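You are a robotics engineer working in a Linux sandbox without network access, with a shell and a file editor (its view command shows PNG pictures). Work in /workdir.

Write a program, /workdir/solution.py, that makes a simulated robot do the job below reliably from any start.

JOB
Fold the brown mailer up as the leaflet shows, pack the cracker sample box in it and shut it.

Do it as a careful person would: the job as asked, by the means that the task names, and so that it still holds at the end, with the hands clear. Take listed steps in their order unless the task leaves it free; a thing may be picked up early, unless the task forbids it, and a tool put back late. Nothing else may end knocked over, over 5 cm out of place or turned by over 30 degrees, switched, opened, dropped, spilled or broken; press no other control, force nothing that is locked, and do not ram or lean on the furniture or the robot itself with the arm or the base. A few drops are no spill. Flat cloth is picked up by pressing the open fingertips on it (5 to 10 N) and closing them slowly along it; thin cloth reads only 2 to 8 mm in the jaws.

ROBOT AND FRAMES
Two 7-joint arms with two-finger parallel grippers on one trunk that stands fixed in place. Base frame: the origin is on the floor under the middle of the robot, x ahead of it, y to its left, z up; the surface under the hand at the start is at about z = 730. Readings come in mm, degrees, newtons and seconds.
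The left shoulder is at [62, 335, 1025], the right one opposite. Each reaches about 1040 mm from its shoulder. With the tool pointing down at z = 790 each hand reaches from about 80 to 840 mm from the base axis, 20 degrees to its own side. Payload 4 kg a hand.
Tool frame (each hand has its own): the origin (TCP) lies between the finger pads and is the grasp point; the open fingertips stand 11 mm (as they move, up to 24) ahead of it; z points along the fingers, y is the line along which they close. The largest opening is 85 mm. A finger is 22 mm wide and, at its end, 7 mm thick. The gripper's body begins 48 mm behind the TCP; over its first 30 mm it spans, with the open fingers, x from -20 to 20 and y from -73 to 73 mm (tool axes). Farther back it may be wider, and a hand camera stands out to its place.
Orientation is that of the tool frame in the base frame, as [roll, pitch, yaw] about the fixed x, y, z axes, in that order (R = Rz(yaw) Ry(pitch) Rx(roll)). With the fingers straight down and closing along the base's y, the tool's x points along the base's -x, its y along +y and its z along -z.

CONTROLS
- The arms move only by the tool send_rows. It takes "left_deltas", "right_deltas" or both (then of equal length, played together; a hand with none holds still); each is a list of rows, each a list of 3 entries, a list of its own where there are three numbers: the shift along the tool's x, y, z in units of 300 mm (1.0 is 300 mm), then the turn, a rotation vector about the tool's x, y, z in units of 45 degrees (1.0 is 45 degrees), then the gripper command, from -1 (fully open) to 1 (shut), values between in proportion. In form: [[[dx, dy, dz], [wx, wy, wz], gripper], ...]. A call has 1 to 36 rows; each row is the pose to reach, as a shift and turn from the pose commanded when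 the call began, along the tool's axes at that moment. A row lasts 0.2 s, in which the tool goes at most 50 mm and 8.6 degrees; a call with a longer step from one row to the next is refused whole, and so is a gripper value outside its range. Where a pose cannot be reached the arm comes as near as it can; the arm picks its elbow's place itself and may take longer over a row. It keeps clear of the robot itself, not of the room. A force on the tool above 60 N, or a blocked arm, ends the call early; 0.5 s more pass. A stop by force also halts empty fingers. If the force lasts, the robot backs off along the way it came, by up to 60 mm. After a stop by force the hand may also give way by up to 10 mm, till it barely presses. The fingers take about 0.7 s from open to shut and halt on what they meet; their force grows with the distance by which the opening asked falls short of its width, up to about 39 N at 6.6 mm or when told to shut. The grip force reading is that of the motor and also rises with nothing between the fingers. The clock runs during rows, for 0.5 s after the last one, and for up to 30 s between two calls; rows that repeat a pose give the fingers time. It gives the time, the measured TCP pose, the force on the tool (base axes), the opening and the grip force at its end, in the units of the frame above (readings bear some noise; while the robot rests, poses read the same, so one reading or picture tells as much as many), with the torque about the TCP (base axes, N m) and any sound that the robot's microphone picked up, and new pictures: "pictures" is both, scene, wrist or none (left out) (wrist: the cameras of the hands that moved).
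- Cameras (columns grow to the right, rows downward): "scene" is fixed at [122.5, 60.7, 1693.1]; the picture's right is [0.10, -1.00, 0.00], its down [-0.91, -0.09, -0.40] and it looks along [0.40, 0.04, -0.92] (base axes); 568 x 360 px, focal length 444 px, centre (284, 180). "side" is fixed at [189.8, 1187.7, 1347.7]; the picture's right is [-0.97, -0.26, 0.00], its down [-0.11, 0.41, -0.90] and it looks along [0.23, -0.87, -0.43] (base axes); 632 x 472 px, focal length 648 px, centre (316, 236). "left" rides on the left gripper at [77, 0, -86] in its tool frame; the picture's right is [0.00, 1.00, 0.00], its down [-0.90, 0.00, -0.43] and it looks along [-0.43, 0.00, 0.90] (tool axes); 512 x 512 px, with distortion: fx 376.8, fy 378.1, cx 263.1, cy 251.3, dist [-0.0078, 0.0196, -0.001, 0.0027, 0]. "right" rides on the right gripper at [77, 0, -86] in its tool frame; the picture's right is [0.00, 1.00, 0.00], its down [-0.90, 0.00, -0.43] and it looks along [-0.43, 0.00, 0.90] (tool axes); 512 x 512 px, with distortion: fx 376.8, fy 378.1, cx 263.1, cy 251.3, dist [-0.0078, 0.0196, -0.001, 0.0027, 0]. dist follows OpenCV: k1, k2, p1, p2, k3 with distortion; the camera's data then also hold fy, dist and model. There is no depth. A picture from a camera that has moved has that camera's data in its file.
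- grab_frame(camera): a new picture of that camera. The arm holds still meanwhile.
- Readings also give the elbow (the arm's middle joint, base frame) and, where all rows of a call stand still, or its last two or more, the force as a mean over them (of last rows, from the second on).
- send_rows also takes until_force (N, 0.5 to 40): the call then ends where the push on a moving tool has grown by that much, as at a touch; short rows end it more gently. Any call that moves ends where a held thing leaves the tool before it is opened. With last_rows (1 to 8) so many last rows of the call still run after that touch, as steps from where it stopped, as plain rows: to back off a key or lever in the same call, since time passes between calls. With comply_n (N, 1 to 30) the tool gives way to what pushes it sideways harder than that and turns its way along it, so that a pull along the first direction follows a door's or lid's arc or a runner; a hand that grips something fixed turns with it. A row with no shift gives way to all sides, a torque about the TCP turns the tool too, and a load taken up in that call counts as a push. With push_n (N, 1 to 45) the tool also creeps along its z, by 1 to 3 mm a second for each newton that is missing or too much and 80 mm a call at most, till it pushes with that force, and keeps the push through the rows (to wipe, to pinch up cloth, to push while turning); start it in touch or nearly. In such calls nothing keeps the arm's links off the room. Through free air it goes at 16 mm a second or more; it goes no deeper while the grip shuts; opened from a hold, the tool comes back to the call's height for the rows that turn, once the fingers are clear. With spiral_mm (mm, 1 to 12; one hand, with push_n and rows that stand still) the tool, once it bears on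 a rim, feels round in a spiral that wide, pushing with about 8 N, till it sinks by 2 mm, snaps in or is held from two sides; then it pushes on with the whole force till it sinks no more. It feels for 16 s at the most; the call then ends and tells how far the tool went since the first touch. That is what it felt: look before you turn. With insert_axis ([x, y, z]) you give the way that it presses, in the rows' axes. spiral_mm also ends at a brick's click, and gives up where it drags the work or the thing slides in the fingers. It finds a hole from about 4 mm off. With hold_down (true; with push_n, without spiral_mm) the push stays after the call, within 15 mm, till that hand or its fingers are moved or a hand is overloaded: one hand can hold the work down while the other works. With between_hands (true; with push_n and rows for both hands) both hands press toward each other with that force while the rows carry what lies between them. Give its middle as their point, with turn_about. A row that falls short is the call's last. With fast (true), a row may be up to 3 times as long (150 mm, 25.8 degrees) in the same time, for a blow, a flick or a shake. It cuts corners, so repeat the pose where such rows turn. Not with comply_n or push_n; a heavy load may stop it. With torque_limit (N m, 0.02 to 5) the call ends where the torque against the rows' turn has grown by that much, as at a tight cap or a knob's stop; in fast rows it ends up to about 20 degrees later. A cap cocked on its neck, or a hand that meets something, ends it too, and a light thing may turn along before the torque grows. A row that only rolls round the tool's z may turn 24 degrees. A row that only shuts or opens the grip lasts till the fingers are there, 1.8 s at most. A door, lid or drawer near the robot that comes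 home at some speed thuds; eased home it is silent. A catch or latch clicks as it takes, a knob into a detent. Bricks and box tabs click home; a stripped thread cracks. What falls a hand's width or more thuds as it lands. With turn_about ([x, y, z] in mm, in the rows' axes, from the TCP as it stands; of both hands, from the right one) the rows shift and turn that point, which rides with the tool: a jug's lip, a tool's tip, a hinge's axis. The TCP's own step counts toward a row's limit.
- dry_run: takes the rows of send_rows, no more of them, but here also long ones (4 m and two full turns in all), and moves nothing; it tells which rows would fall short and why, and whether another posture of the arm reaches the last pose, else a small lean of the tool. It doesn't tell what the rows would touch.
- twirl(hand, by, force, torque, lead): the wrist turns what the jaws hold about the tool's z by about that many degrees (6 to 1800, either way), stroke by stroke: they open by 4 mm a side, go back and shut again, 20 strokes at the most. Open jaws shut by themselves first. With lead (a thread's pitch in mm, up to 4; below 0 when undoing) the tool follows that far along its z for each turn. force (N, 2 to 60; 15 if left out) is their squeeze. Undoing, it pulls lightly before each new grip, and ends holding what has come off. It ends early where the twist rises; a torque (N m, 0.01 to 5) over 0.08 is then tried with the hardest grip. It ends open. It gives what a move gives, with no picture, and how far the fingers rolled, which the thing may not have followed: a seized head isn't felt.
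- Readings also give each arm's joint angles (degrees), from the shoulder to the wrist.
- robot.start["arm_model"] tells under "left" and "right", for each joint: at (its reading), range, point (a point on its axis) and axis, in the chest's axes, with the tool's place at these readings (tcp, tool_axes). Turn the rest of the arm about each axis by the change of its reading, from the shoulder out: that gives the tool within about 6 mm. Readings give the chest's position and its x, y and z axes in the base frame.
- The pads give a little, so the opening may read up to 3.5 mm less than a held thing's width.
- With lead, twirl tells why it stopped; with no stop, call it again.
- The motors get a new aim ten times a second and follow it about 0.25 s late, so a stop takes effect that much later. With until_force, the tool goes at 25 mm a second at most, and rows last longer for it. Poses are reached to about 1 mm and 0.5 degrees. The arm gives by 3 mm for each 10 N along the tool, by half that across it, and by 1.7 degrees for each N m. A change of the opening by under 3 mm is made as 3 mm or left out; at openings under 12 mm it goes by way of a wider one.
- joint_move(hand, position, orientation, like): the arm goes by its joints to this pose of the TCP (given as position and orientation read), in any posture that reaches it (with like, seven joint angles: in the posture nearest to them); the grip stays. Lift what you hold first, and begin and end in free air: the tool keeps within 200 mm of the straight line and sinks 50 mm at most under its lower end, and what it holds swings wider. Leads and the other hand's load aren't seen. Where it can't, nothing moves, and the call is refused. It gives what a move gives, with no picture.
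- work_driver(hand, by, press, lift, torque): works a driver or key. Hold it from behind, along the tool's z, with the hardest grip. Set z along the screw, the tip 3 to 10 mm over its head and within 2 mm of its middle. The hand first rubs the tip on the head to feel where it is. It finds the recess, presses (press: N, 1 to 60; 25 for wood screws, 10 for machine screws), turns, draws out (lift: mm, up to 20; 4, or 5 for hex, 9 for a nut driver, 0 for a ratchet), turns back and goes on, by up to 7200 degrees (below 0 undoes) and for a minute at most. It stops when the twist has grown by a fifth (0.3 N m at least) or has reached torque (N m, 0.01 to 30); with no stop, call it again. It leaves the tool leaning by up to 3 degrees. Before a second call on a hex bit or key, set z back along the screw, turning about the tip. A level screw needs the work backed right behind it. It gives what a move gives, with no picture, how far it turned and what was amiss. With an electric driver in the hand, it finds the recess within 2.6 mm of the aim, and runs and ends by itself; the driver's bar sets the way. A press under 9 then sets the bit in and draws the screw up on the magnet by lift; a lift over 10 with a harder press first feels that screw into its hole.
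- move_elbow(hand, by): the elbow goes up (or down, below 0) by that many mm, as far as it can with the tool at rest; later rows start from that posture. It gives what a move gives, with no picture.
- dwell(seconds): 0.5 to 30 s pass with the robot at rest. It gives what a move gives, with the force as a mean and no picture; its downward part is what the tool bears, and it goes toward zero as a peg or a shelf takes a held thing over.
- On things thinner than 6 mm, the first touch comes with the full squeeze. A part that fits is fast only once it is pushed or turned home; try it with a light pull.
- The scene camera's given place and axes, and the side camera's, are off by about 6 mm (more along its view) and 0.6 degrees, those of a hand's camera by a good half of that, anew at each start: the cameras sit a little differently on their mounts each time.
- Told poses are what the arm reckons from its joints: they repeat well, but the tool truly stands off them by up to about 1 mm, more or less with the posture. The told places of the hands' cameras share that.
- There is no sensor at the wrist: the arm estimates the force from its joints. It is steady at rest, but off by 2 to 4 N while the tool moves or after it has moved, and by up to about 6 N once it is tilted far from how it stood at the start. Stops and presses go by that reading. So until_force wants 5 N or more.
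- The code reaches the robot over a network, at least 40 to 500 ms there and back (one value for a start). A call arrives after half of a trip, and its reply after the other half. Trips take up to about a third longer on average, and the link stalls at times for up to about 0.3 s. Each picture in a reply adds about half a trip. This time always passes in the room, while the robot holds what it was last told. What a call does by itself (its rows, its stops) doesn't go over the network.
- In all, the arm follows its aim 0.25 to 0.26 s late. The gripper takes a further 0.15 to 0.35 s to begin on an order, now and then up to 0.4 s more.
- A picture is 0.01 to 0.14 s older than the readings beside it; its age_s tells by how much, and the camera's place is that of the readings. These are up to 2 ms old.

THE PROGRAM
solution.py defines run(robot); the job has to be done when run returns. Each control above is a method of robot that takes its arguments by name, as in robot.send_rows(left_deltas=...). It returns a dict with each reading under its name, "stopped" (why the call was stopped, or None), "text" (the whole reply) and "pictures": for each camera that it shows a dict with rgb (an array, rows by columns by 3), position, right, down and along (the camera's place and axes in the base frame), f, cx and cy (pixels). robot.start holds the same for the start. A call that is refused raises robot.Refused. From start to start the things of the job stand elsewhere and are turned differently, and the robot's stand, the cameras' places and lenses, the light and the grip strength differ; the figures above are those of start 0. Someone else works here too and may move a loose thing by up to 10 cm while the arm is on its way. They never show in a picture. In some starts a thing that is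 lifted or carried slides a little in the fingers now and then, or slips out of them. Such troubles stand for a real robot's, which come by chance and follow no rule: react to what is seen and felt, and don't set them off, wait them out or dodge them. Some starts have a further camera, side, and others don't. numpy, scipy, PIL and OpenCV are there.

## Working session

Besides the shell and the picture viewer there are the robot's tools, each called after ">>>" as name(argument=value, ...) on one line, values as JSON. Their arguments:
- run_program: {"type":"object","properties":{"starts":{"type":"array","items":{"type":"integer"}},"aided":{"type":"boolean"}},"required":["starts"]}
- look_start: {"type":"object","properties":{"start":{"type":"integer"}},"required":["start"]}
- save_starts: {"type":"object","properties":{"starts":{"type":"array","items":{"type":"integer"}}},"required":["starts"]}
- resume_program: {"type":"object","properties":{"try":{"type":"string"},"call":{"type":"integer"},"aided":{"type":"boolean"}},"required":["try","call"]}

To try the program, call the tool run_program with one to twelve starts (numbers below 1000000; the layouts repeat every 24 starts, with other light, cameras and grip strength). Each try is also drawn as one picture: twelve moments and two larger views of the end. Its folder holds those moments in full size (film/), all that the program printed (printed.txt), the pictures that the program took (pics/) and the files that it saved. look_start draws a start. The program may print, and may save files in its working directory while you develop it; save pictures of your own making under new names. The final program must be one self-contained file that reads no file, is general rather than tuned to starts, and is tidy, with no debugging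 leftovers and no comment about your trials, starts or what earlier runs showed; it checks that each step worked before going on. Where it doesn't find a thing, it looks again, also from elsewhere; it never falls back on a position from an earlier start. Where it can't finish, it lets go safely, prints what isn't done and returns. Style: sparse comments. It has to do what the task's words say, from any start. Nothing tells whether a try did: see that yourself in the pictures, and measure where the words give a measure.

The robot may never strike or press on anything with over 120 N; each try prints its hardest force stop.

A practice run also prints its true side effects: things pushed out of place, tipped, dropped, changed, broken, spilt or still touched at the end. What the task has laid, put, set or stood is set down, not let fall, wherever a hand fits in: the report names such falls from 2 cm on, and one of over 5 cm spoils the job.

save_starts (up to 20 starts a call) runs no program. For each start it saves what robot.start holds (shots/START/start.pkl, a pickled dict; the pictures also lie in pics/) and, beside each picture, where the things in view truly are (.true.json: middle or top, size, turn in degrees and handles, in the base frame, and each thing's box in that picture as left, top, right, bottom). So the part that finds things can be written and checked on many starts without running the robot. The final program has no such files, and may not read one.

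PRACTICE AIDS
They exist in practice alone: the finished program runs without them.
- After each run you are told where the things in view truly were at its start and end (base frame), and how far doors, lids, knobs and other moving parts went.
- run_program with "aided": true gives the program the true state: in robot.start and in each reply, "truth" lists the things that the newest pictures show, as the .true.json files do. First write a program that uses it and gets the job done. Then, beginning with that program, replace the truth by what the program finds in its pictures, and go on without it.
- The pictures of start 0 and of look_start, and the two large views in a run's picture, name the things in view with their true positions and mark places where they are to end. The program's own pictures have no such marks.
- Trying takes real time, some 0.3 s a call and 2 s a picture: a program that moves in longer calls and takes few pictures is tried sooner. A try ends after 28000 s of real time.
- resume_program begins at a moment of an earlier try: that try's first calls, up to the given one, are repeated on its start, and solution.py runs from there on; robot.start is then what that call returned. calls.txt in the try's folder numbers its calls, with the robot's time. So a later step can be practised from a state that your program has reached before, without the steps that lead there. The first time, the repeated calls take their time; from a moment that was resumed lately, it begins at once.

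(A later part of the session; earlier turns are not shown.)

>>> run_program(starts=[10,8], aided=true)

```text
start 10: the program ran to its end; ended at 936 s after 547 calls; force stops 0; side effects: none; picture: runs/051_start10/film.png
truly, at the start (base frame, mm): brown mailer middle [485.0, 226.0, 731.0], turned -124.0 degrees; cracker sample box middle [457.0, -42.0, 744.0], turned 147.0 degrees; brown mailer inside top [488.0, 224.0, 733.0], turned -124.0 degrees; brown mailer left front ear middle [481.0, 375.0, 731.0], turned to -0.0 degrees (shut 90.0, open 0.0); brown mailer left inner wall middle [588.0, 379.0, 731.0], turned to 0.0 degrees (shut 90.0, open 0.0); brown mailer left wall top middle [571.0, 354.0, 731.0], turned to 0.0 degrees (shut 90.0, open 0.0); brown mailer left outer wall middle [555.0, 330.0, 731.0], turned to 0.0 degrees (shut 90.0, open 0.0); brown mailer left back ear middle [625.0, 279.0, 731.0], turned to 0.0 degrees (shut 90.0, open 0.0); brown mailer front wall middle [412.0, 275.0, 731.0], turned to 0.0 degrees (shut 90.0, open 0.0); brown mailer right back ear middle [489.0, 76.0, 731.0], turned to 0.0 degrees (shut 90.0, open 0.0); brown mailer right inner wall middle [382.0, 73.0, 731.0], turned to 0.0 degrees (shut 90.0, open 0.0); brown mailer right lid wing middle [572.0, 39.0, 731.0], turned to 0.0 degrees (shut 90.0, open 0.0); brown mailer right wall top middle [399.0, 97.0, 731.0], turned to 0.0 degrees (shut 90.0, open 0.0); brown mailer back wall middle [558.0, 177.0, 731.0], turned to -0.0 degrees (shut 90.0, open 0.0); brown mailer right outer wall middle [415.0, 122.0, 731.0], turned to 0.0 degrees (shut 90.0, open 0.0); brown mailer left lid wing middle [691.0, 216.0, 731.0], turned to 0.0 degrees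 (shut 90.0, open 0.0)
truly, at the end (base frame, mm): brown mailer middle [549.0, 150.0, 731.0], turned -140.0 degrees; cracker sample box middle [546.0, 150.0, 747.0], turned 40.0 degrees; brown mailer inside top [552.0, 147.0, 733.0], turned -140.0 degrees; brown mailer tuck flap middle [637.0, 45.0, 906.0], turned to -0.9 degrees (shut 90.0, open 0.0); brown mailer right lid wing middle [533.0, 35.0, 847.0], turned to 93.3 degrees (shut 90.0, open 0.0); brown mailer lid middle [609.0, 79.0, 836.0], turned to -31.2 degrees (shut 90.0, open 0.0); brown mailer left lid wing middle [664.0, 145.0, 847.0], turned to 96.0 degrees (shut 90.0, open 0.0); brown mailer left wall top middle [622.0, 211.0, 785.0], turned to 78.6 degrees (shut 90.0, open 0.0); brown mailer right wall top middle [476.0, 89.0, 785.0], turned to 81.6 degrees (shut 90.0, open 0.0); brown mailer front wall middle [510.0, 197.0, 758.0], turned to 90.2 degrees (shut 90.0, open 0.0); brown mailer left front ear middle [600.0, 237.0, 757.0], turned to 89.5 degrees (shut 90.0, open 0.0); brown mailer right back ear middle [498.0, 62.0, 757.0], turned to 89.5 degrees (shut 90.0, open 0.0); brown mailer left inner wall middle [619.0, 208.0, 760.0], turned to 100.5 degrees (shut 90.0, open 0.0); brown mailer right outer wall middle [474.0, 87.0, 758.0], turned to 89.5 degrees (shut 90.0, open 0.0); brown mailer left outer wall middle [625.0, 213.0, 758.0], turned to 89.6 degrees (shut 90.0, open 0.0); brown mailer right inner wall middle [479.0, 91.0, 759.0], turned to 97.5 degrees (shut 90.0, open 0.0)
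truly, parts that move: brown mailer left front ear turns from 90 (shut) to 0 (open) degrees: -0 at the start, -42.7 to 150.6 on the way, 89.5 at the end; brown mailer left inner wall turns from 90 (shut) to 0 (open) degrees: 0 at the start, 0 to 140.4 on the way, 100.5 at the end; brown mailer left wall top turns from 90 (shut) to 0 (open) degrees: 0 at the start, 0 to 80.3 on the way, 78.6 at the end; brown mailer left outer wall turns from 90 (shut) to 0 (open) degrees: 0 at the start, 0 to 90.6 on the way, 89.6 at the end; brown mailer left back ear turns from 90 (shut) to 0 (open) degrees: 0 at the start, -56.1 to 145.1 on the way, 89.5 at the end; brown mailer front wall turns from 90 (shut) to 0 (open) degrees: 0 at the start, 0 to 150.4 on the way, 90.2 at the end; brown mailer right back ear turns from 90 (shut) to 0 (open) degrees: 0 at the start, -56.1 to 144.1 on the way, 89.5 at the end; brown mailer right inner wall turns from 90 (shut) to 0 (open) degrees: 0 at the start, 0 to 129.7 on the way, 97.5 at the end
Stopped: could not bend the tuck flap in. Not done: bend the tuck flap in, shut the lid.

start 8: the program ran to its end; ended at 960 s after 440 calls; force stops 0; side effects: none; picture: runs/051_start8/film.png
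truly, at the start (base frame, mm): brown mailer middle [540.0, -65.0, 731.0], turned -136.0 degrees; cracker sample box middle [457.0, -320.0, 744.0], turned -17.0 degrees; brown mailer inside top [543.0, -68.0, 733.0], turned -136.0 degrees; brown mailer right lid wing middle [588.0, -266.0, 731.0], turned to 0.0 degrees (shut 90.0, open 0.0); mailer leaflet middle [770.0, -451.0, 863.0], turned -151.0 degrees; brown mailer right back ear middle [514.0, -213.0, 731.0], turned to 0.0 degrees (shut 90.0, open 0.0); brown mailer front wall middle [479.0, -3.0, 731.0], turned to 0.0 degrees (shut 90.0, open 0.0); brown mailer tuck flap middle [720.0, -249.0, 731.0], turned to -0.0 degrees (shut 90.0, open 0.0); brown mailer right inner wall middle [409.0, -194.0, 731.0], turned to 0.0 degrees (shut 90.0, open 0.0); brown mailer lid middle [662.0, -190.0, 731.0], turned to -0.0 degrees (shut 90.0, open 0.0); brown mailer left front ear middle [567.0, 82.0, 731.0], turned to -0.0 degrees (shut 90.0, open 0.0); brown mailer right wall top middle [430.0, -174.0, 731.0], turned to 0.0 degrees (shut 90.0, open 0.0); brown mailer right outer wall middle [451.0, -153.0, 731.0], turned to 0.0 degrees (shut 90.0, open 0.0); brown mailer back wall middle [602.0, -128.0, 731.0], turned to -0.0 degrees (shut 90.0, open 0.0); brown mailer right front ear middle [392.0, -89.0, 731.0], turned to -0.0 degrees (shut 90.0, open 0.0); brown mailer left outer wall middle [630.0, 22.0, 731.0], turned to 0.0 degrees (shut 90.0, open 0.0)
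truly, at the end (base frame, mm): brown mailer middle [486.0, -127.0, 731.0], turned -20.0 degrees; cracker sample box middle [488.0, -128.0, 747.0], turned -24.0 degrees; brown mailer inside top [487.0, -124.0, 733.0], turned -20.0 degrees; brown mailer front wall middle [465.0, -186.0, 758.0], turned to 89.1 degrees (shut 90.0, open 0.0); brown mailer lid middle [486.0, -127.0, 782.0], turned to 90.8 degrees (shut 90.0, open 0.0); brown mailer right wall top middle [575.0, -159.0, 785.0], turned to 85.0 degrees (shut 90.0, open 0.0); brown mailer tuck flap middle [466.0, -183.0, 757.0], turned to 88.7 degrees (shut 90.0, open 0.0); brown mailer right front ear middle [564.0, -192.0, 757.0], turned to 89.5 degrees (shut 90.0, open 0.0); brown mailer right lid wing middle [566.0, -157.0, 763.0], turned to 94.6 degrees (shut 90.0, open 0.0); brown mailer left wall top middle [396.0, -95.0, 785.0], turned to 78.8 degrees (shut 90.0, open 0.0); brown mailer right inner wall middle [572.0, -158.0, 759.0], turned to 94.1 degrees (shut 90.0, open 0.0); brown mailer right outer wall middle [578.0, -161.0, 758.0], turned to 89.5 degrees (shut 90.0, open 0.0); brown mailer back wall middle [506.0, -70.0, 758.0], turned to 91.4 degrees (shut 90.0, open 0.0); brown mailer left front ear middle [384.0, -128.0, 757.0], turned to 89.5 degrees (shut 90.0, open 0.0); brown mailer left back ear middle [407.0, -64.0, 756.0], turned to 89.6 degrees (shut 90.0, open 0.0); brown mailer left lid wing middle [405.0, -99.0, 763.0], turned to 93.5 degrees (shut 90.0, open 0.0)
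truly, parts that move: brown mailer right lid wing turns from 90 (shut) to 0 (open) degrees: 0 at the start, -0.2 to 163.9 on the way, 94.6 at the end; brown mailer right back ear turns from 90 (shut) to 0 (open) degrees: 0 at the start, -40.6 to 144.6 on the way, 89.5 at the end; brown mailer front wall turns from 90 (shut) to 0 (open) degrees: 0 at the start, 0 to 151.6 on the way, 89.1 at the end; brown mailer tuck flap turns from 90 (shut) to 0 (open) degrees: -0 at the start, -8.2 to 112.3 on the way, 88.7 at the end; brown mailer right inner wall turns from 90 (shut) to 0 (open) degrees: 0 at the start, 0 to 126.6 on the way, 94.1 at the end; brown mailer lid turns from 90 (shut) to 0 (open) degrees: -0 at the start, -59 to 90.8 on the way, 90.8 at the end; brown mailer left front ear turns from 90 (shut) to 0 (open) degrees: -0 at the start, -47.8 to 151.6 on the way, 89.5 at the end; brown mailer right wall top turns from 90 (shut) to 0 (open) degrees: 0 at the start, 0 to 86.9 on the way, 85 at the end
```

```bash
cd /workdir && ls && wc -l dev/*.py solution.py && awk '/CHECKPOINT 10/{p=1} p' runs/051_start10/log.txt | cut -c1-220 | head -150
```

```text
dev
pics
runs
shots
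solution.py
start0
v
   256 dev/core.py
    10 dev/crop.py
    55 dev/dbg.py
    23 dev/e1.py
    30 dev/e10.py
    11 dev/e11.py
    31 dev/e12.py
    30 dev/e13.py
    36 dev/e14.py
    28 dev/e15.py
     3 dev/e16.py
    10 dev/e17.py
     6 dev/e18.py
    25 dev/e2.py
    28 dev/e3.py
    16 dev/e4.py
    32 dev/e5.py
    14 dev/e6.py
    27 dev/e7.py
    22 dev/e8.py
     8 dev/e9.py
     4 dev/ed.py
    91 dev/fit.py
    24 dev/hh.py
   239 dev/job.py
   113 dev/lib0.py
    17 dev/map.py
     9 dev/mk.py
    81 dev/model.py
    11 dev/mont.py
    10 dev/off.py
   235 dev/plan.py
    15 dev/rect.py
    10 dev/s1.py
    15 dev/s2.py
    76 dev/sight.py
   264 dev/skills.py
    12 dev/t1.py
    12 dev/t10.py
     7 dev/t11.py
    10 dev/t2.py
    10 dev/t3.py
    29 dev/t4.py
    10 dev/t5.py
    10 dev/t6.py
    16 dev/t7.py
    28 dev/t8.py
    14 dev/t9.py
    51 dev/x.py
    13 dev/x1.py
    57 dev/y.py
  1300 solution.py
  3494 total
CHECKPOINT 10 766.6 [array([ -4,   9,  -9,  95, -10,  71, -91]), array([ 55,  14,  45,  93, -22,  72, -94])]
PLAN bend the tuck flap in try 0 strain 0.21 [ 520.  120. -150.] right 1
CHECK 774s [ 429.   61. -100.] true-model 0.2 0.2 0.1 F=90 B=90 L=-30 lfe=90 lbe=90 lo=90 lt=79 li=100 rfe=90 rbe=90 ro=90 rt=82 ri=97
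  775s l 1 -62 80 d2 g32.5/0 F -1 -1 0 |  | 0 0 0 
  776s l 0 -62 20 d1 g32.5/0 F 0 -1 0 |  | 0 0 0 
  778s l 0 -62 17 d1 g2.9/27 F 0 0 2 |  | 0 -1 0 
  781s l -120 39 17 d1 g2.9/28 F 0 -2 0 |  | -73 78 -50  cr 516 120 747 31 0
  783s l -120 39 17 d1 g31.9/0 F -1 -2 -1 |  | -73 78 -50 
  785s l -121 39 80 d2 g31.9/0 F 0 0 -1 |  | -73 78 -50 
MEASURE 789s [ 520.  120. -150.] true-model 0.9 -0.5 0.0 F=90 B=90 L=-31 lfe=90 lo=90 lt=79 li=100 lw=96 rbe=90 rt=82 ri=97 rw=93
PLAN bend the tuck flap in try 0 strain 0.06 [ 519.  120. -150.] right 0
   dry right hand would fall short: row 27..31 (row 27: the arm would meet the robot's body; short by 3.0 mm and 5.0 degrees; another posture of the arm reac
   dry right hand would fall short: row 11..36 (row 11: joint 7 at its end ..; short by 5.0 mm and 14.0 degrees; another posture of the arm reaches the last 
   dry right hand would fall short: row 28..31 (row 28: the arm would meet the robot's body; short by 6.0 mm and 8.0 degrees; another posture of the arm reac
   dry right hand would fall short: row 11..36 (row 11: joint 7 at its end ..; short by 3.0 mm and 10.0 degrees; another posture of the arm reaches the last 
UNWIND right [ 56  19  46  88 -26  68 -94]
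    to [ 66  24  63  88 -34  72 -87]
   dry right hand would fall short: row 27..32 (row 27: the arm would meet the robot's body; short by 6.0 mm and 9.0 degrees; another posture of the arm reac
   dry right hand would fall short: row 11..36 (row 11: joint 7 at its end ..; short by 5.0 mm and 14.0 degrees; another posture of the arm reaches the last 
   dry right hand would fall short: row 27..31 (row 27: the arm would meet the robot's body; short by 5.0 mm and 8.0 degrees; another posture of the arm reac
   dry right hand would fall short: row 11..36 (row 11: joint 7 at its end ..; short by 3.0 mm and 10.0 degrees; another posture of the arm reaches the last 
OUT OF REACH
PLAN bend the tuck flap in try 0 strain 0.19 [ 550.  120. -150.] right 1
CHECK 800s [ 519.  120. -150.] true-model 0.2 0.3 0.2 F=90 B=90 L=-31 lfe=90 lbe=90 lo=90 lt=79 li=100 rfe=90 rbe=90 ro=90 rt=82 ri=97
  802s l 2 -61 80 d2 g31.9/0 F -1 -1 0 |  | 0 0 0 
  803s l 1 -61 21 d2 g31.9/0 F 1 0 -1 |  | 0 0 0 
  805s l 1 -61 17 d1 g2.9/28 F 1 -1 0 |  | 0 0 -0 
  807s l -26 -46 17 d1 g2.9/28 F 1 -2 -1 |  | -27 15 0  cr 546 120 747 30 0
  809s l -26 -46 17 d1 g31.9/0 F 1 -2 0 |  | -27 16 -0 
  810s l -26 -46 79 d1 g31.9/0 F 0 1 -1 |  | -27 16 -0 
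MEASURE 815s [ 550.  120. -150.] true-model 0.0 0.0 0.0 F=90 L=-31 lfe=90 lo=90 lt=79 li=100 lw=96 rbe=90 ro=90 rt=82 ri=97 rw=93
PLAN bend the tuck flap in try 0 strain 0.04 [ 550.  120. -150.] right 0
   dry right hand would fall short: row 28..30 (row 28: the arm would meet the robot's body; short by 6.0 mm and 8.0 degrees; another posture of the arm reac
   dry right hand would fall short: row 11..36 (row 11: joint 7 at its end ..; short by 6.0 mm and 15.0 degrees; another posture of the arm reaches the last 
   dry right hand would fall short: row 29, 30 (row 29: the arm would meet the robot's body; short by 4.0 mm and 5.0 degrees; another posture of the arm reac
   dry right hand would fall short: row 10..36 (row 10: joint 7 at its end ..; short by 1.0 mm and 4.0 degrees; another posture of the arm reaches the last p
UNWIND right [ 64  25  63  87 -35  71 -85]
    to [ 65  25  63  87 -35  71 -85]
   dry right hand would fall short: row 28..31 (row 28: the arm would meet the robot's body; short by 6.0 mm and 8.0 degrees; another posture of the arm reac
   dry right hand would fall short: row 11..36 (row 11: joint 7 at its end ..; short by 6.0 mm and 15.0 degrees; another posture of the arm reaches the last 
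   dry right hand would fall short: row 29..31 (row 29: the arm would meet the robot's body; short by 6.0 mm and 9.0 degrees; another posture of the arm reac
   dry right hand would fall short: row 10..36 (row 10: joint 7 at its end ..; short by 1.0 mm and 4.0 degrees; another posture of the arm reaches the last p
OUT OF REACH
PLAN bend the tuck flap in try 0 strain 0.20 [ 550.   90. -150.] right 1
CHECK 826s [ 550.  120. -150.] true-model 0.1 0.2 -0.0 F=90 B=90 L=-31 lfe=90 lbe=90 lo=90 lt=79 li=100 rfe=90 rbe=90 ro=90 rt=82 ri=97
  828s l 0 -62 80 d2 g31.6/0 F 1 -1 -1 |  | 0 0 -0 
  829s l 2 -61 21 d2 g31.6/0 F -1 0 -1 |  | 0 0 -0 
  830s l 1 -61 17 d2 g2.9/27 F -1 -1 1 |  | 0 0 0 
  832s l 16 -36 17 d1 g2.9/28 F -2 -1 2 |  | 15 26 -0  cr 547 91 747 30 0
  834s l 16 -36 18 d1 g31.9/0 F -2 0 1 |  | 15 26 -0 
  836s l 15 -36 80 d1 g31.9/0 F -1 0 0 |  | 15 26 -0 
MEASURE 840s [ 550.   90. -150.] true-model 0.0 0.0 0.0 F=90 L=-31 lfe=90 lo=90 lt=79 li=100 lw=96 rbe=90 ro=90 rt=82 ri=98 rw=93
PLAN bend the tuck flap in try 0 strain 0.05 [ 550.   90. -150.] right 0
   dry right hand would fall short: row 28..30 (row 28: the arm would meet the robot's body; short by 5.0 mm and 8.0 degrees; another posture of the arm reac
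   dry right hand would fall short: row 11..36 (row 11: joint 7 at its end ..; short by 4.0 mm and 10.0 degrees; another posture of the arm reaches the last 
   dry right hand would fall short: row 29..31 (row 29: the arm would meet the robot's body; short by 6.0 mm and 8.0 degrees; another posture of the arm reac
   dry right hand would fall short: row 11..36 (row 11: joint 7 at its end ..; short by 2.0 mm and 7.0 degrees; another posture of the arm reaches the last p
UNWIND right [ 61  23  62  89 -34  70 -83]
    to [ 66  26  71  89 -39  73 -78]
   dry right hand would fall short: row 28..30 (row 28: the arm would meet the robot's body; short by 4.0 mm and 5.0 degrees; another posture of the arm reac
   dry right hand would fall short: row 11..36 (row 11: joint 7 at its end ..; short by 5.0 mm and 10.0 degrees; another posture of the arm reaches the last 
   dry right hand would fall short: row 29..31 (row 29: the arm would meet the robot's body; short by 6.0 mm and 8.0 degrees; another posture of the arm reac
   dry right hand would fall short: row 11..36 (row 11: joint 7 at its end ..; short by 2.0 mm and 7.0 degrees; another posture of the arm reaches the last p
OUT OF REACH
PLAN bend the tuck flap in try 0 strain 0.21 [ 520.   90. -150.] right 1
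CHECK 851s [ 550.   90. -150.] true-model -0.3 -0.1 -0.1 F=90 B=90 L=-31 lfe=90 lbe=90 lo=90 lt=79 li=100 rfe=90 rbe=90 ro=90 rt=82 ri=98
  852s l 1 -61 80 d1 g31.6/0 F 0 0 0 |  | 0 0 -0 
  854s l 0 -61 21 d1 g31.6/0 F 0 0 0 |  | 0 0 -0 
  855s l 1 -61 16 d1 g2.9/28 F 1 -1 1 |  | 0 0 -0 
  857s l 27 -76 16 d1 g2.9/29 F -2 0 1 |  | 25 -15 -0  cr 517 91 747 30 0
  859s l 27 -76 17 d1 g31.9/0 F -1 -1 1 |  | 25 -15 -0 
  860s l 27 -77 80 d2 g31.9/0 F -1 -1 -1 |  | 25 -15 -0 
MEASURE 865s [ 520.   90. -150.] true-model -0.9 0.5 0.0 F=90 B=90 L=-31 lfe=90 lo=90 lt=79 li=100 lw=96 rbe=90 rt=82 ri=98 rw=93
PLAN bend the tuck flap in try 0 strain 0.21 [ 520.   90. -150.] right 1
CHECK 872s [ 521.   90. -150.] true-model -0.1 -0.2 -0.0 F=90 B=90 L=-31 lfe=90 lbe=90 lo=90 lt=79 li=100 rfe=90 rbe=90 ro=90 rt=82 ri=98
  873s l 1 -61 80 d1 g31.6/0 F 1 0 0 |  | 0 0 -0 
  874s l 1 -61 20 d2 g31.6/0 F 0 -1 1 |  | 0 0 -0 
  876s l 1 -62 17 d2 g2.9/28 F 1 0 0 |  | 0 0 0 
  878s l 2 -62 17 d2 g2.9/28 F -1 0 0 |  | 1 0 0 
  880s l 2 -62 18 d2 g31.9/0 F -1 0 -1 |  | 1 0 0 
  881s l 2 -62 80 d2 g31.9/0 F 0 0 -3 |  | 1 0 0 
MEASURE 886s [ 520.   90. -150.] true-model 0.0 0.0 0.0 F=90 B=90 L=-31 lfe=90 lo=90 lt=79 li=100 lw=96 rbe=90 rt=82 ri=98 rw=93
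PLAN bend the tuck flap in try 0 strain 0.06 [ 520.   90. -150.] right 0
   dry right hand would fall short: row 26..31 (row 26: the arm would meet the robot's body; short by 8.0 mm and 11.0 degrees; another posture of the arm rea
   dry right hand would fall short: row 11..36 (row 11: joint 7 at its end ..; short by 3.0 mm and 9.0 degrees; another posture of the arm reaches the last p
   dry right hand would fall short: row 27..31 (row 27: the arm would meet the robot's body; short by 6.0 mm and 9.0 degrees; another posture of the arm reac
   dry right hand would fall short: row 11..36 (row 11: joint 7 at its end ..; short by 2.0 mm and 6.0 degrees; another posture of the arm reaches the last p
UNWIND right [ 68  25  72  90 -37  75 -80]
    to [ 67  25  70  90 -37  74 -81]
   dry right hand would fall short: row 27..31 (row 27: the arm would meet the robot's body; short by 6.0 mm and 9.0 degrees; another posture of the arm reac
   dry right hand would fall short: row 11..36 (row 11: joint 7 at its end ..; short by 3.0 mm and 9.0 degrees; another posture of the arm reaches the last p
   dry right hand would fall short: row 28..31 (row 28: the arm would meet the robot's body; short by 3.0 mm and 4.0 degrees; another posture of the arm reac
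   dry right hand would fall short: row 11..36 (row 11: joint 7 at its end ..; short by 2.0 mm and 6.0 degrees; another posture of the arm reaches the last p
OUT OF REACH
PLAN bend the tuck flap in try 0 strain 0.20 [ 520.  150. -150.] right 1
CHECK 896s [ 520.   90. -150.] true-model 0.0 0.0 0.1 F=90 B=90 L=-31 lfe=90 lbe=90 lo=90 lt=79 li=100 rfe=90 rbe=90 ro=90 rt=82 ri=98
  898s l 1 -61 80 d1 g32.5/0 F -1 -1 1 |  | 0 0 0 
  899s l 1 -61 20 d1 g32.5/0 F 0 0 0 |  | 0 0 0 
  901s l 1 -61 16 d1 g2.9/28 F -1 -1 1 |  | 0 0 0 
  904s l -29 -113 17 d1 g2.9/28 F 0 -2 1 |  | -30 -52 0  cr 516 150 747 30 0
  905s l -29 -113 18 d2 g31.9/0 F -1 -1 1 |  | -30 -52 0 
  907s l -29 -114 80 d2 g31.9/0 F 0 -1 0 |  | -30 -52 0 
MEASURE 911s [ 520.  150. -150.] true-model 0.0 0.0 0.0 F=90 B=90 L=-31 lfe=90 lo=90 lt=79 li=100 lw=96 rbe=90 rt=82 ri=98 rw=93
PLAN bend the tuck flap in try 0 strain 0.05 [ 520.  150. -150.] right 0
   dry right hand would fall short: row 27..31 (row 27: the arm would meet the robot's body; short by 3.0 mm and 4.0 degrees; another posture of the arm reac
   dry right hand would fall short: row 10..36 (row 10: joint 7 at its end ..; short by 1.0 mm and 4.0 degrees; another posture of the arm reaches the last p
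   dry right hand would fall short: row 28..31 (row 28: the arm would meet the robot's body; short by 6.0 mm and 9.0 degrees; another posture of the arm reac
   dry right hand would fall short: row 10..36 (row 10: joint 7 at its end ..; short by 2.0 mm and 8.0 degrees; another posture of the arm reaches the last p
UNWIND right [ 70  28  68  85 -38  75 -88]
    to [ 69  27  66  85 -37  74 -89]
   dry right hand would fall short: row 27..31 (row 27: the arm would meet the robot's body; short by 5.0 mm and 6.0 degrees; another posture of the arm reac
   dry right hand would fall short: row 10..36 (row 10: joint 7 at its end ..; short by 1.0 mm and 4.0 degrees; another posture of the arm reaches the last p
   dry right hand would fall short: row 28..31 (row 28: the arm would meet the robot's body; short by 6.0 mm and 8.0 degrees; another posture of the arm reac
   dry right hand would fall short: row 10..36 (row 10: joint 7 at its end ..; short by 2.0 mm and 7.0 degrees; another posture of the arm reaches the last p
OUT OF REACH
PLAN bend the tuck flap in try 0 strain 0.15 [ 550.  150. -140.] right 1
CHECK 922s [ 520.  150. -150.] true-model 0.0 0.0 0.1 F=90 B=90 L=-31 lfe=90 lbe=90 lo=90 lt=79 li=100 rfe=90 rbe=90 ro=90 rt=82 ri=98
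  923s l 1 -61 79 d1 g31.9/0 F -1 0 0 |  | 0 0 0 
  924s l 1 -62 20 d1 g31.9/0 F -1 0 0 |  | 0 0 0 
  926s l 1 -61 16 d1 g2.9/28 F 0 -2 -2 |  | 0 0 0 
  928s l -14 -45 16 d1 g2.9/28 F 2 -1 3 |  | -25 15 10  cr 546 150 747 40 0
  930s l -14 -46 17 d1 g31.9/0 F 1 -1 0 |  | -25 15 10 
  931s l -14 -46 80 d2 g31.9/0 F -1 -1 -1 |  | -25 15 10 
MEASURE 935s [ 550.  150. -140.] true-model 0.8 -0.6 0.0 F=90 L=-31 lfe=90 lo=90 lt=79 li=100 lw=96 rbe=90 ro=90 rt=82 ri=98 rw=93
Stopped: could not bend the tuck flap in. Not done: bend the tuck flap in, shut the lid.
```

```bash
cd /workdir && cat dev/core.py dev/dbg.py
```

```text
import re
from collections import namedtuple
from functools import partial
from itertools import product

import cv2
import numpy as np
from scipy.optimize import least_squares
from scipy.spatial.transform import Rotation

TABLE = 730.0
UP = np.array([0.0, 0.0, 1.0])
JOINT_STIFFNESS = np.array([1200.0] * 4 + [400.0] * 3)
UPPER_ARM, FOREARM, WRIST = 421.0, 314.0, 309.0
PLAIN_POSTURE = [0, 25, -10, 90, 0, 70, 0]
TOOL_GIVE, MOST_GIVE = np.array([0.15, 0.15, 0.3]), 35.0

Pose = namedtuple('Pose', 'p R gap force', defaults=[None])


class Failed(Exception):
    pass


def sin(deg):
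    return np.sin(np.radians(deg))


def cos(deg):
    return np.cos(np.radians(deg))


def wrap(deg):
    return (deg + 180) % 360 - 180


def unit(v):
    return np.asarray(v, float) / np.linalg.norm(v, axis=-1, keepdims=True)


def dot(a, b):
    return np.einsum('...i,...i', a, b)


def heading(deg):
    return np.array([cos(deg), sin(deg), 0.0])


def bearing(v):
    return np.degrees(np.arctan2(v[1], v[0]))


def spin(axis, deg):
    x, y, z = axis
    k = np.array([[0, -z, y], [z, 0, -x], [-y, x, 0]], float)
    return np.eye(3) + sin(deg) * k + (1 - cos(deg)) * k @ k


def tip_length(gap):
    return np.sqrt(57 ** 2 - (gap / 2 - 5.2) ** 2) - 32.4


def attitude(camera, lean=0.0, toward=None):
    """Fingers down, camera on the given bearing, then the hand leant toward a bearing."""
    x = heading(camera)
    return spin(heading((camera if toward is None else toward) + 90), lean) @ np.column_stack([x, np.cross(x, UP), -UP])


def tip(p, R, gap=0.0, at=(0.0, 0.0), force=None):
    """The pose that puts the point `at` of the fingertips' end face on p."""
    return Pose(np.asarray(p, float) - R @ [at[0], at[1], tip_length(gap)], R, gap, force)


class Frame:
    """A place on the table with a turn about the vertical."""

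    def __init__(self, x, y, yaw):
        self.o, self.yaw, self.R = np.array([x, y, TABLE]), wrap(yaw), spin(UP, yaw)
        self.spot = np.array([x, y, self.yaw])

    def point(self, p):
        return np.asarray(p, float) @ self.R.T + self.o

    def local(self, p):
        return (np.asarray(p, float) - self.o) @ self.R

    def carry(self, pose):
        return Pose(self.point(pose.p), self.R @ pose.R, pose.gap, None if pose.force is None else self.R @ pose.force)


class Hand:
    def __init__(self, rig, name):
        self.rig, self.name, self.side = rig, name, 1 if name == 'left' else -1
        start = rig.robot.start
        model = start['arm_model'][name]
        axes, chest = np.array(start['chest axes']), np.array(start['chest position'])
        self.zero, self.limits = np.array(model['at']), np.array(model['range'])
        self.points = np.array(model['point']) @ axes + chest
        self.axes = np.array([unit(a) for a in model['axis']]) @ axes
        self.tcp, self.tool = np.array(model['tcp']) @ axes + chest, (np.array(model['tool_axes']) @ axes).T
        self.shoulder = self.points[1]
        self.aim = self.pose

    def read(self, key):
        return np.array(self.rig.reply[f'{self.name}_{key}'], float)

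    @property
    def pose(self):
        R = Rotation.from_euler('xyz', self.read('orientation'), degrees=True).as_matrix()
        return Pose(self.read('position'), R, float(self.read('grip_width')))

    def forward(self, q):
        R, t, points, axes = np.eye(3), np.zeros(3), [], []
        for point, axis, turn in zip(self.points, self.axes, q - self.zero):
            points.append(R @ point + t)
            axes.append(R @ axis)
            R = R @ spin(axis, turn)
            t = points[-1] - R @ point
        p, points, axes = R @ self.tcp + t, np.array(points), np.array(axes)
        return p, R @ self.tool, points, np.vstack([np.cross(axes, p - points).T, axes.T])

    def solve(self, pose, q=None):
        q = self.read('joint angles') if q is None else np.array(q, float)
        scale = np.array([1 / 300] * 3 + [1] * 3)
        for _ in range(20):
            p, R, _, J = self.forward(q)
            error = scale * np.r_[pose.p - p, Rotation.from_matrix(pose.R @ R.T).as_rotvec()]
            if error @ error < 1e-6:
                break
            J = J * scale[:, None]
            step = np.degrees(J.T @ np.linalg.solve(J @ J.T + 1e-3 * np.eye(6), error))
            q += step * min(1, 20 / np.abs(step).max())
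        return q

    def pressing(self, pose):
        """The aim at which the yielding arm stands at pose and exerts its force."""
        force = pose.force
        if force is None:
            return pose
        J = self.forward(self.solve(pose))[3]
        give = J @ (J[:3].T @ force / 1000 / JOINT_STIFFNESS)
        give[:3] += pose.R @ (TOOL_GIVE * (pose.R.T @ force))
        give /= max(1, np.linalg.norm(give[:3]) / MOST_GIVE)
        return Pose(pose.p + give[:3], Rotation.from_rotvec(give[3:]).as_matrix() @ pose.R, pose.gap)

    def line(self, poses, step=45.0, turn=8.0, start=None):
        last, path = start or self.aim, []
        for pose in poses:
            twist = Rotation.from_matrix(last.R.T @ pose.R).as_rotvec()
            n = int(max(np.linalg.norm(pose.p - last.p) / step, np.degrees(np.linalg.norm(twist)) / turn) - 1e-6) + 1
            for s in np.arange(1, n + 1) / n:
                path.append(Pose(last.p + s * (pose.p - last.p), last.R @ Rotation.from_rotvec(s * twist).as_matrix(), pose.gap))
            last = pose
        return path

    def posture(self, tcp, camera, fingers):
        """Wrist, forearm direction, wrist bend and wrist roll over runs of poses, with the elbow up."""
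        wrist = tcp - WRIST * fingers
        reach = np.linalg.norm(wrist - self.shoulder, axis=-1, keepdims=True)
        out = unit(wrist - self.shoulder)
        across = unit(np.cross(UP, out))
        dip = np.clip((FOREARM ** 2 - UPPER_ARM ** 2 + reach ** 2) / (2 * reach * FOREARM), -1, 1)
        forearm = dip * out - np.sqrt(1 - dip ** 2) * np.cross(out, across)
        hinge = np.cross(forearm, fingers)
        twist = np.arctan2(dot(np.cross(across, hinge), forearm), dot(across, hinge))
        roll = np.arctan2(dot(hinge, camera), dot(hinge, np.cross(camera, fingers))) - twist
        roll += np.sin(twist) * np.linalg.norm(hinge, axis=-1)
        return wrist, forearm, np.degrees(np.arccos(np.clip(dot(forearm, fingers), -1, 1))), np.unwrap(wrap(np.degrees(roll)), period=360)

    def flights(self, goal, height=0.0):
        """Up, across and down to goal, rolling either way; first the way that leaves the wrist less wound."""
        a, b = (pose._replace(p=np.r_[pose.p[:2], max(pose.p[2], TABLE + height)]) for pose in (self.aim, goal))
        axis = np.cross(a.R[:, 2], b.R[:, 2])
        swing = np.degrees(np.arctan2(np.linalg.norm(axis), a.R[:, 2] @ b.R[:, 2]))
        axis = unit(axis) if swing > 1e-3 else UP
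        roll = bearing((spin(axis, swing) @ a.R).T @ b.R[:, 0])
        options = []
        for r in (roll, roll - np.copysign(360, roll)):
            n = int(max(np.linalg.norm(b.p - a.p) / 45, np.hypot(r, swing) / 7.9)) + 1
            across = [Pose(a.p + s * (b.p - a.p), spin(axis, s * swing) @ a.R @ spin(UP, s * r), b.gap) for s in np.arange(n + 1) / n]
            R = np.array([pose.R for pose in across])
            rolls = self.posture(np.array([pose.p for pose in across]), R[..., 0], R[..., 2])[3]
            wound = rolls[-1] + 360 * round((-self.side * self.read('joint angles')[[4, 6]].sum() - rolls[0]) / 360)
            options.append((abs(wound), [a] * bool(a.p[2] > self.aim.p[2]) + across[1:] + [goal] * bool(b.p[2] > goal.p[2])))
        return [path for _, path in sorted(options, key=lambda option: option[0])]

    def reaches(self, path):
        sample = [path[i] for i in np.unique(np.linspace(0, len(path) - 1, 36).round().astype(int))]
        try:
            text = self.rig.robot.dry_run(**{f'{self.name}_deltas': self.rows(sample)})['text']
        except self.rig.robot.Refused:
            return False
        if not text.startswith('every'): print('   dry',re.sub(r', [\d, ]*, |\(1 is at the shoulder\)','..',text)[:150])  #DEV
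        return 'fall short' not in text or 'other arm' in text

    @property
    def wound(self):
        q = self.read('joint angles')
        return min(q[1], q[5]) < 0 or np.abs(q[[0, 2, 4]]).max() > 80

    def unwind(self):
        """Takes the arm to its plain posture for the present pose."""
        print('UNWIND',self.name,self.read('joint angles').astype(int))  #DEV
        orientation = Rotation.from_matrix(self.aim.R).as_euler('xyz', degrees=True).tolist()
        try:
            self.rig.reply = self.rig.robot.joint_move(hand=self.name, position=self.aim.p.tolist(), orientation=orientation, like=PLAIN_POSTURE)
        except self.rig.robot.Refused:
            return
        print('    to',self.read('joint angles').astype(int)); trace(self.rig)  #DEV
        self.aim = self.pose._replace(gap=self.aim.gap)

    def rows(self, path):
        (p, R), rows, last = self.aim[:2], [], np.zeros(3)
        for pose in path:
            turn = Rotation.from_matrix(R.T @ pose.R).as_rotvec(degrees=True)
            last = turn - 360 * unit(turn) if np.linalg.norm(turn - last) > 180 else turn
            rows.append([(R.T @ (pose.p - p) / 300).tolist(), (last / 45).tolist(), float(np.clip(1 - pose.gap / 42.5, -1, 1))])
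        return rows

    def go(self, *poses, step=45.0, turn=8.0, **options):
        return self.rig.play({self: self.line(poses, step, turn)}, **options)


class Rig:
    def __init__(self, robot):
        self.robot, self.reply = robot, robot.start
        self.left, self.right = Hand(self, 'left'), Hand(self, 'right')
        restore(self)  #DEV

    def play(self, paths, carrying=False, **options):
        """Plays the hands' paths together; False if the robot was stopped on the way."""
        n, done = max(map(len, paths.values())), 0
        paths = {hand: path + path[-1:] * (n - len(path)) for hand, path in paths.items()}
        while done < n:
            parts = {hand: hand.line(path[done:done + 1], 49, 8.5) for hand, path in paths.items()}
            lead = max(map(len, parts.values()))
            end = min(n, done + max(1, 37 - lead), *(i for hand, path in paths.items() for i in range(done + 1, n)
                                                    if np.trace(hand.aim.R.T @ path[i].R) < 1 + 2 * cos(160)))
            parts = {hand: (part + part[-1:] * (lead - len(part)) + paths[hand][done + 1:end])[:36] for hand, part in parts.items()}
            self.reply = self.robot.send_rows(**{f'{hand.name}_deltas': hand.rows(part) for hand, part in parts.items()}, **options)
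            stopped, text = self.reply['stopped'], self.reply['text']
            cut = re.search(r'(?:stopped in|as far as the arm can:) row (\d+)', text)
            for hand in self.left, self.right:
                if hand in parts:
                    hand.aim = parts[hand][:cut and int(cut[1])][-1]
                elif stopped:
                    paths[hand] = [hand.aim] * n
                if stopped or f'{hand.name} hand out of reach' in text:
                    hand.aim = hand.pose._replace(gap=hand.aim.gap)
            trace(self)  #DEV
            # Card that springs off both fingertips is reported like a lost load.
            if stopped and (carrying or 'left the tool' not in stopped):
                return False
            done = done + max(1, int(cut[1]) - lead) if cut else end
            done = min(done, n - 1) if stopped else done
        return True


import pickle,base64,time as _t
np.set_printoptions(suppress=True,precision=1,linewidth=200)
_out=open('log.txt','w') if 'OFFLINE' not in globals() else None; _print=print
def print(*a,**k):
    if _out is None: return _print(*a,**k)
    _print(*a,file=_out,flush=True)
    if str(a[0]).startswith('Stopped'): _print(*a)
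LONG={'front':'front wall','back':'back wall','lid':'lid','tuck':'tuck flap'}|{f'{s} {a}':f'{s} {b}' for s in('left','right') for a,b in(('front ear',)*2,('back ear',)*2,('outer','outer wall'),('top','wall top'),('inner','inner wall'),('wing','lid wing'))}
def short(n): return ''.join(w[0] for w in n.split()) if ' ' in n else n[0].upper()
def things(r): return {x['name']:x for x in r.get('truth') or []}
def true_values(t):
    v={k:t['brown mailer '+n]['now'] for k,n in LONG.items() if 'brown mailer '+n in t}
    if 'brown mailer' in t:
        m=t['brown mailer']; v|=dict(x=m['centre'][0],y=m['centre'][1],yaw=m['yaw'])
        P=[t.get('brown mailer '+n,{}).get('pivot') for n in('left outer wall','right outer wall','front wall','back wall')]
        if all(P):
            P=np.array(P); c=(P.sum(0)+m['centre'])/5; v|=dict(x=c[0],y=c[1],yaw=m['yaw']+np.clip(wrap(bearing(P[1]-P[0])-m['yaw'])*.6+wrap(bearing(P[3]-P[2])-90-m['yaw'])*.25,-.5,.5))
    return v
LOG={};LOOKS=[];LAST={};STOP=globals().get('STOP',0)
def restore(rig):
    if SAVED:
        for h,a in zip((rig.left,rig.right),pickle.loads(base64.b64decode(SAVED))['aims']): h.aim=Pose(*a)
def checkpoint(job):
    r=job.room; t=job.rig.reply['time']; print('CHECKPOINT',12-len(job.steps),t,[h.read('joint angles').astype(int) for h in job.hands])
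    LOG[12-len(job.steps)]=dict(t=t,aims=[tuple(h.aim) for h in job.hands],mounts=job.mounts,mailer=job.mailer.values,room=(r.edges,r.leaflet.spot,r.crackers and r.crackers.spot),left=len(job.steps))
    pickle.dump(LOG,open('state.pkl','wb'))
    if STOP and 12-len(job.steps)>=STOP: raise Failed('dev stop')
def resumed(job):
    if not SAVED: return False
    s=pickle.loads(base64.b64decode(SAVED)); job.mounts=s['mounts']; job.mailer=Mailer(s['mailer']); e,l,c=s['room']
    job.room=Room(job.hands,e,Frame(*l),None if c is None else Frame(*c)); job.steps=job.steps[-s['left']:]; return True
def trace(rig):
    for l in rig.reply['text'].split('\n'):
        if not l.startswith(('left_','right_','chest','time','truth','left joints','right joints','hardest press','stops so far')) and '.png' not in l: print('   >>',l[:200])
def show(job,hand):
    p,R,g,_=hand.pose; M=job.mailer.frame; t=things(job.rig.reply); v=true_values(t); ch={k:a for k,a in v.items() if k in LONG and abs(a-LAST.get(k,0))>=2}; LAST.update(ch)
    c=t.get('cracker sample box'); cs=c and (*c['centre'],c['yaw'],c['tilt']); moved=cs and np.abs(np.array(cs)-LAST.get('c',0)).max()>2
    if moved: LAST['c']=np.array(cs)
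    print(f"  {job.rig.reply['time']:.0f}s",hand.name[0],*np.round(M.local(p+R[:,2]*tip_length(g))).astype(int),f"d{np.linalg.norm(hand.aim.p-p):.0f} g{g:.1f}/{hand.read('gripper_force'):.0f} F",*np.round(hand.read('contact_force')@M.R).astype(int),'|',' '.join(f"{short(k)}={a:.0f}" for k,a in ch.items()),
          *(('|',*np.round(M.local([v['x'],v['y'],0])[:2]).astype(int),f"{wrap(v['yaw']-M.yaw):.0f}",f"tilt{t['brown mailer']['tilt']}"*(t['brown mailer']['tilt']>0)) if 'x' in v else ()),*(('cr',*map(int,cs)) if moved else ()))
def report(job,tag,M,**more):
    t=things(job.rig.reply); v=true_values(t)
    LOOKS.append(dict(tag=tag,t=job.rig.reply['time'],step=12-len(job.steps),truth=t,last=dict(LAST),guess=M.values,mounts={k:m.copy() for k,m in job.mounts.items()},reply={k:x for k,x in job.rig.reply.items() if k not in('pictures','truth')},
        pictures={k:{**p,'rgb':cv2.imencode('.png',p['rgb'])[1]} for k,p in job.rig.reply['pictures'].items()},**more))
    pickle.dump(LOOKS[-1],open(f'look{len(LOOKS):02d}.pkl','wb'))
    LAST.update({k:a for k,a in v.items() if k in LONG})
    if v:
        print(tag.upper(),f"{job.rig.reply['time']:.0f}s",M.frame.spot,'true-model',*np.round([*M.frame.local([v['x'],v['y'],0])[:2],wrap(v['yaw']-M['yaw'])],1),' '.join(f"{short(k)}={v[k]:.0f}"+f'({M[k]:.0f})'*int(abs(v[k]-M[k])>3) for k in LONG if k in v and max(abs(v[k]),abs(M[k]))>3))
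        if 'leaflet' in more and 'mailer leaflet' in t: l=t['mailer leaflet']; print('  leaflet err',job.room.leaflet.spot-[*l['centre'][:2],l['yaw']],more['leaflet'],'edges',[(round(bearing(e)),round(e[3])) for e in job.room.edges])
    else: print(tag.upper(),f"{job.rig.reply['time']:.0f}s",M.frame.spot,' '.join(f"{short(k)}={M[k]:.0f}" for k in LONG if abs(M[k])>3))
    return M.changed({k:LAST.get(k,0) for k in LONG if not SAVED or k in LAST}|v)
def report_crackers(job,frame,score):
    c=things(job.rig.reply).get('cracker sample box'); print('  crackers',frame.spot,f'{score:.2f}','err',c and frame.spot-[*c['centre'][:2],c['yaw']],c and c['tilt'])
```

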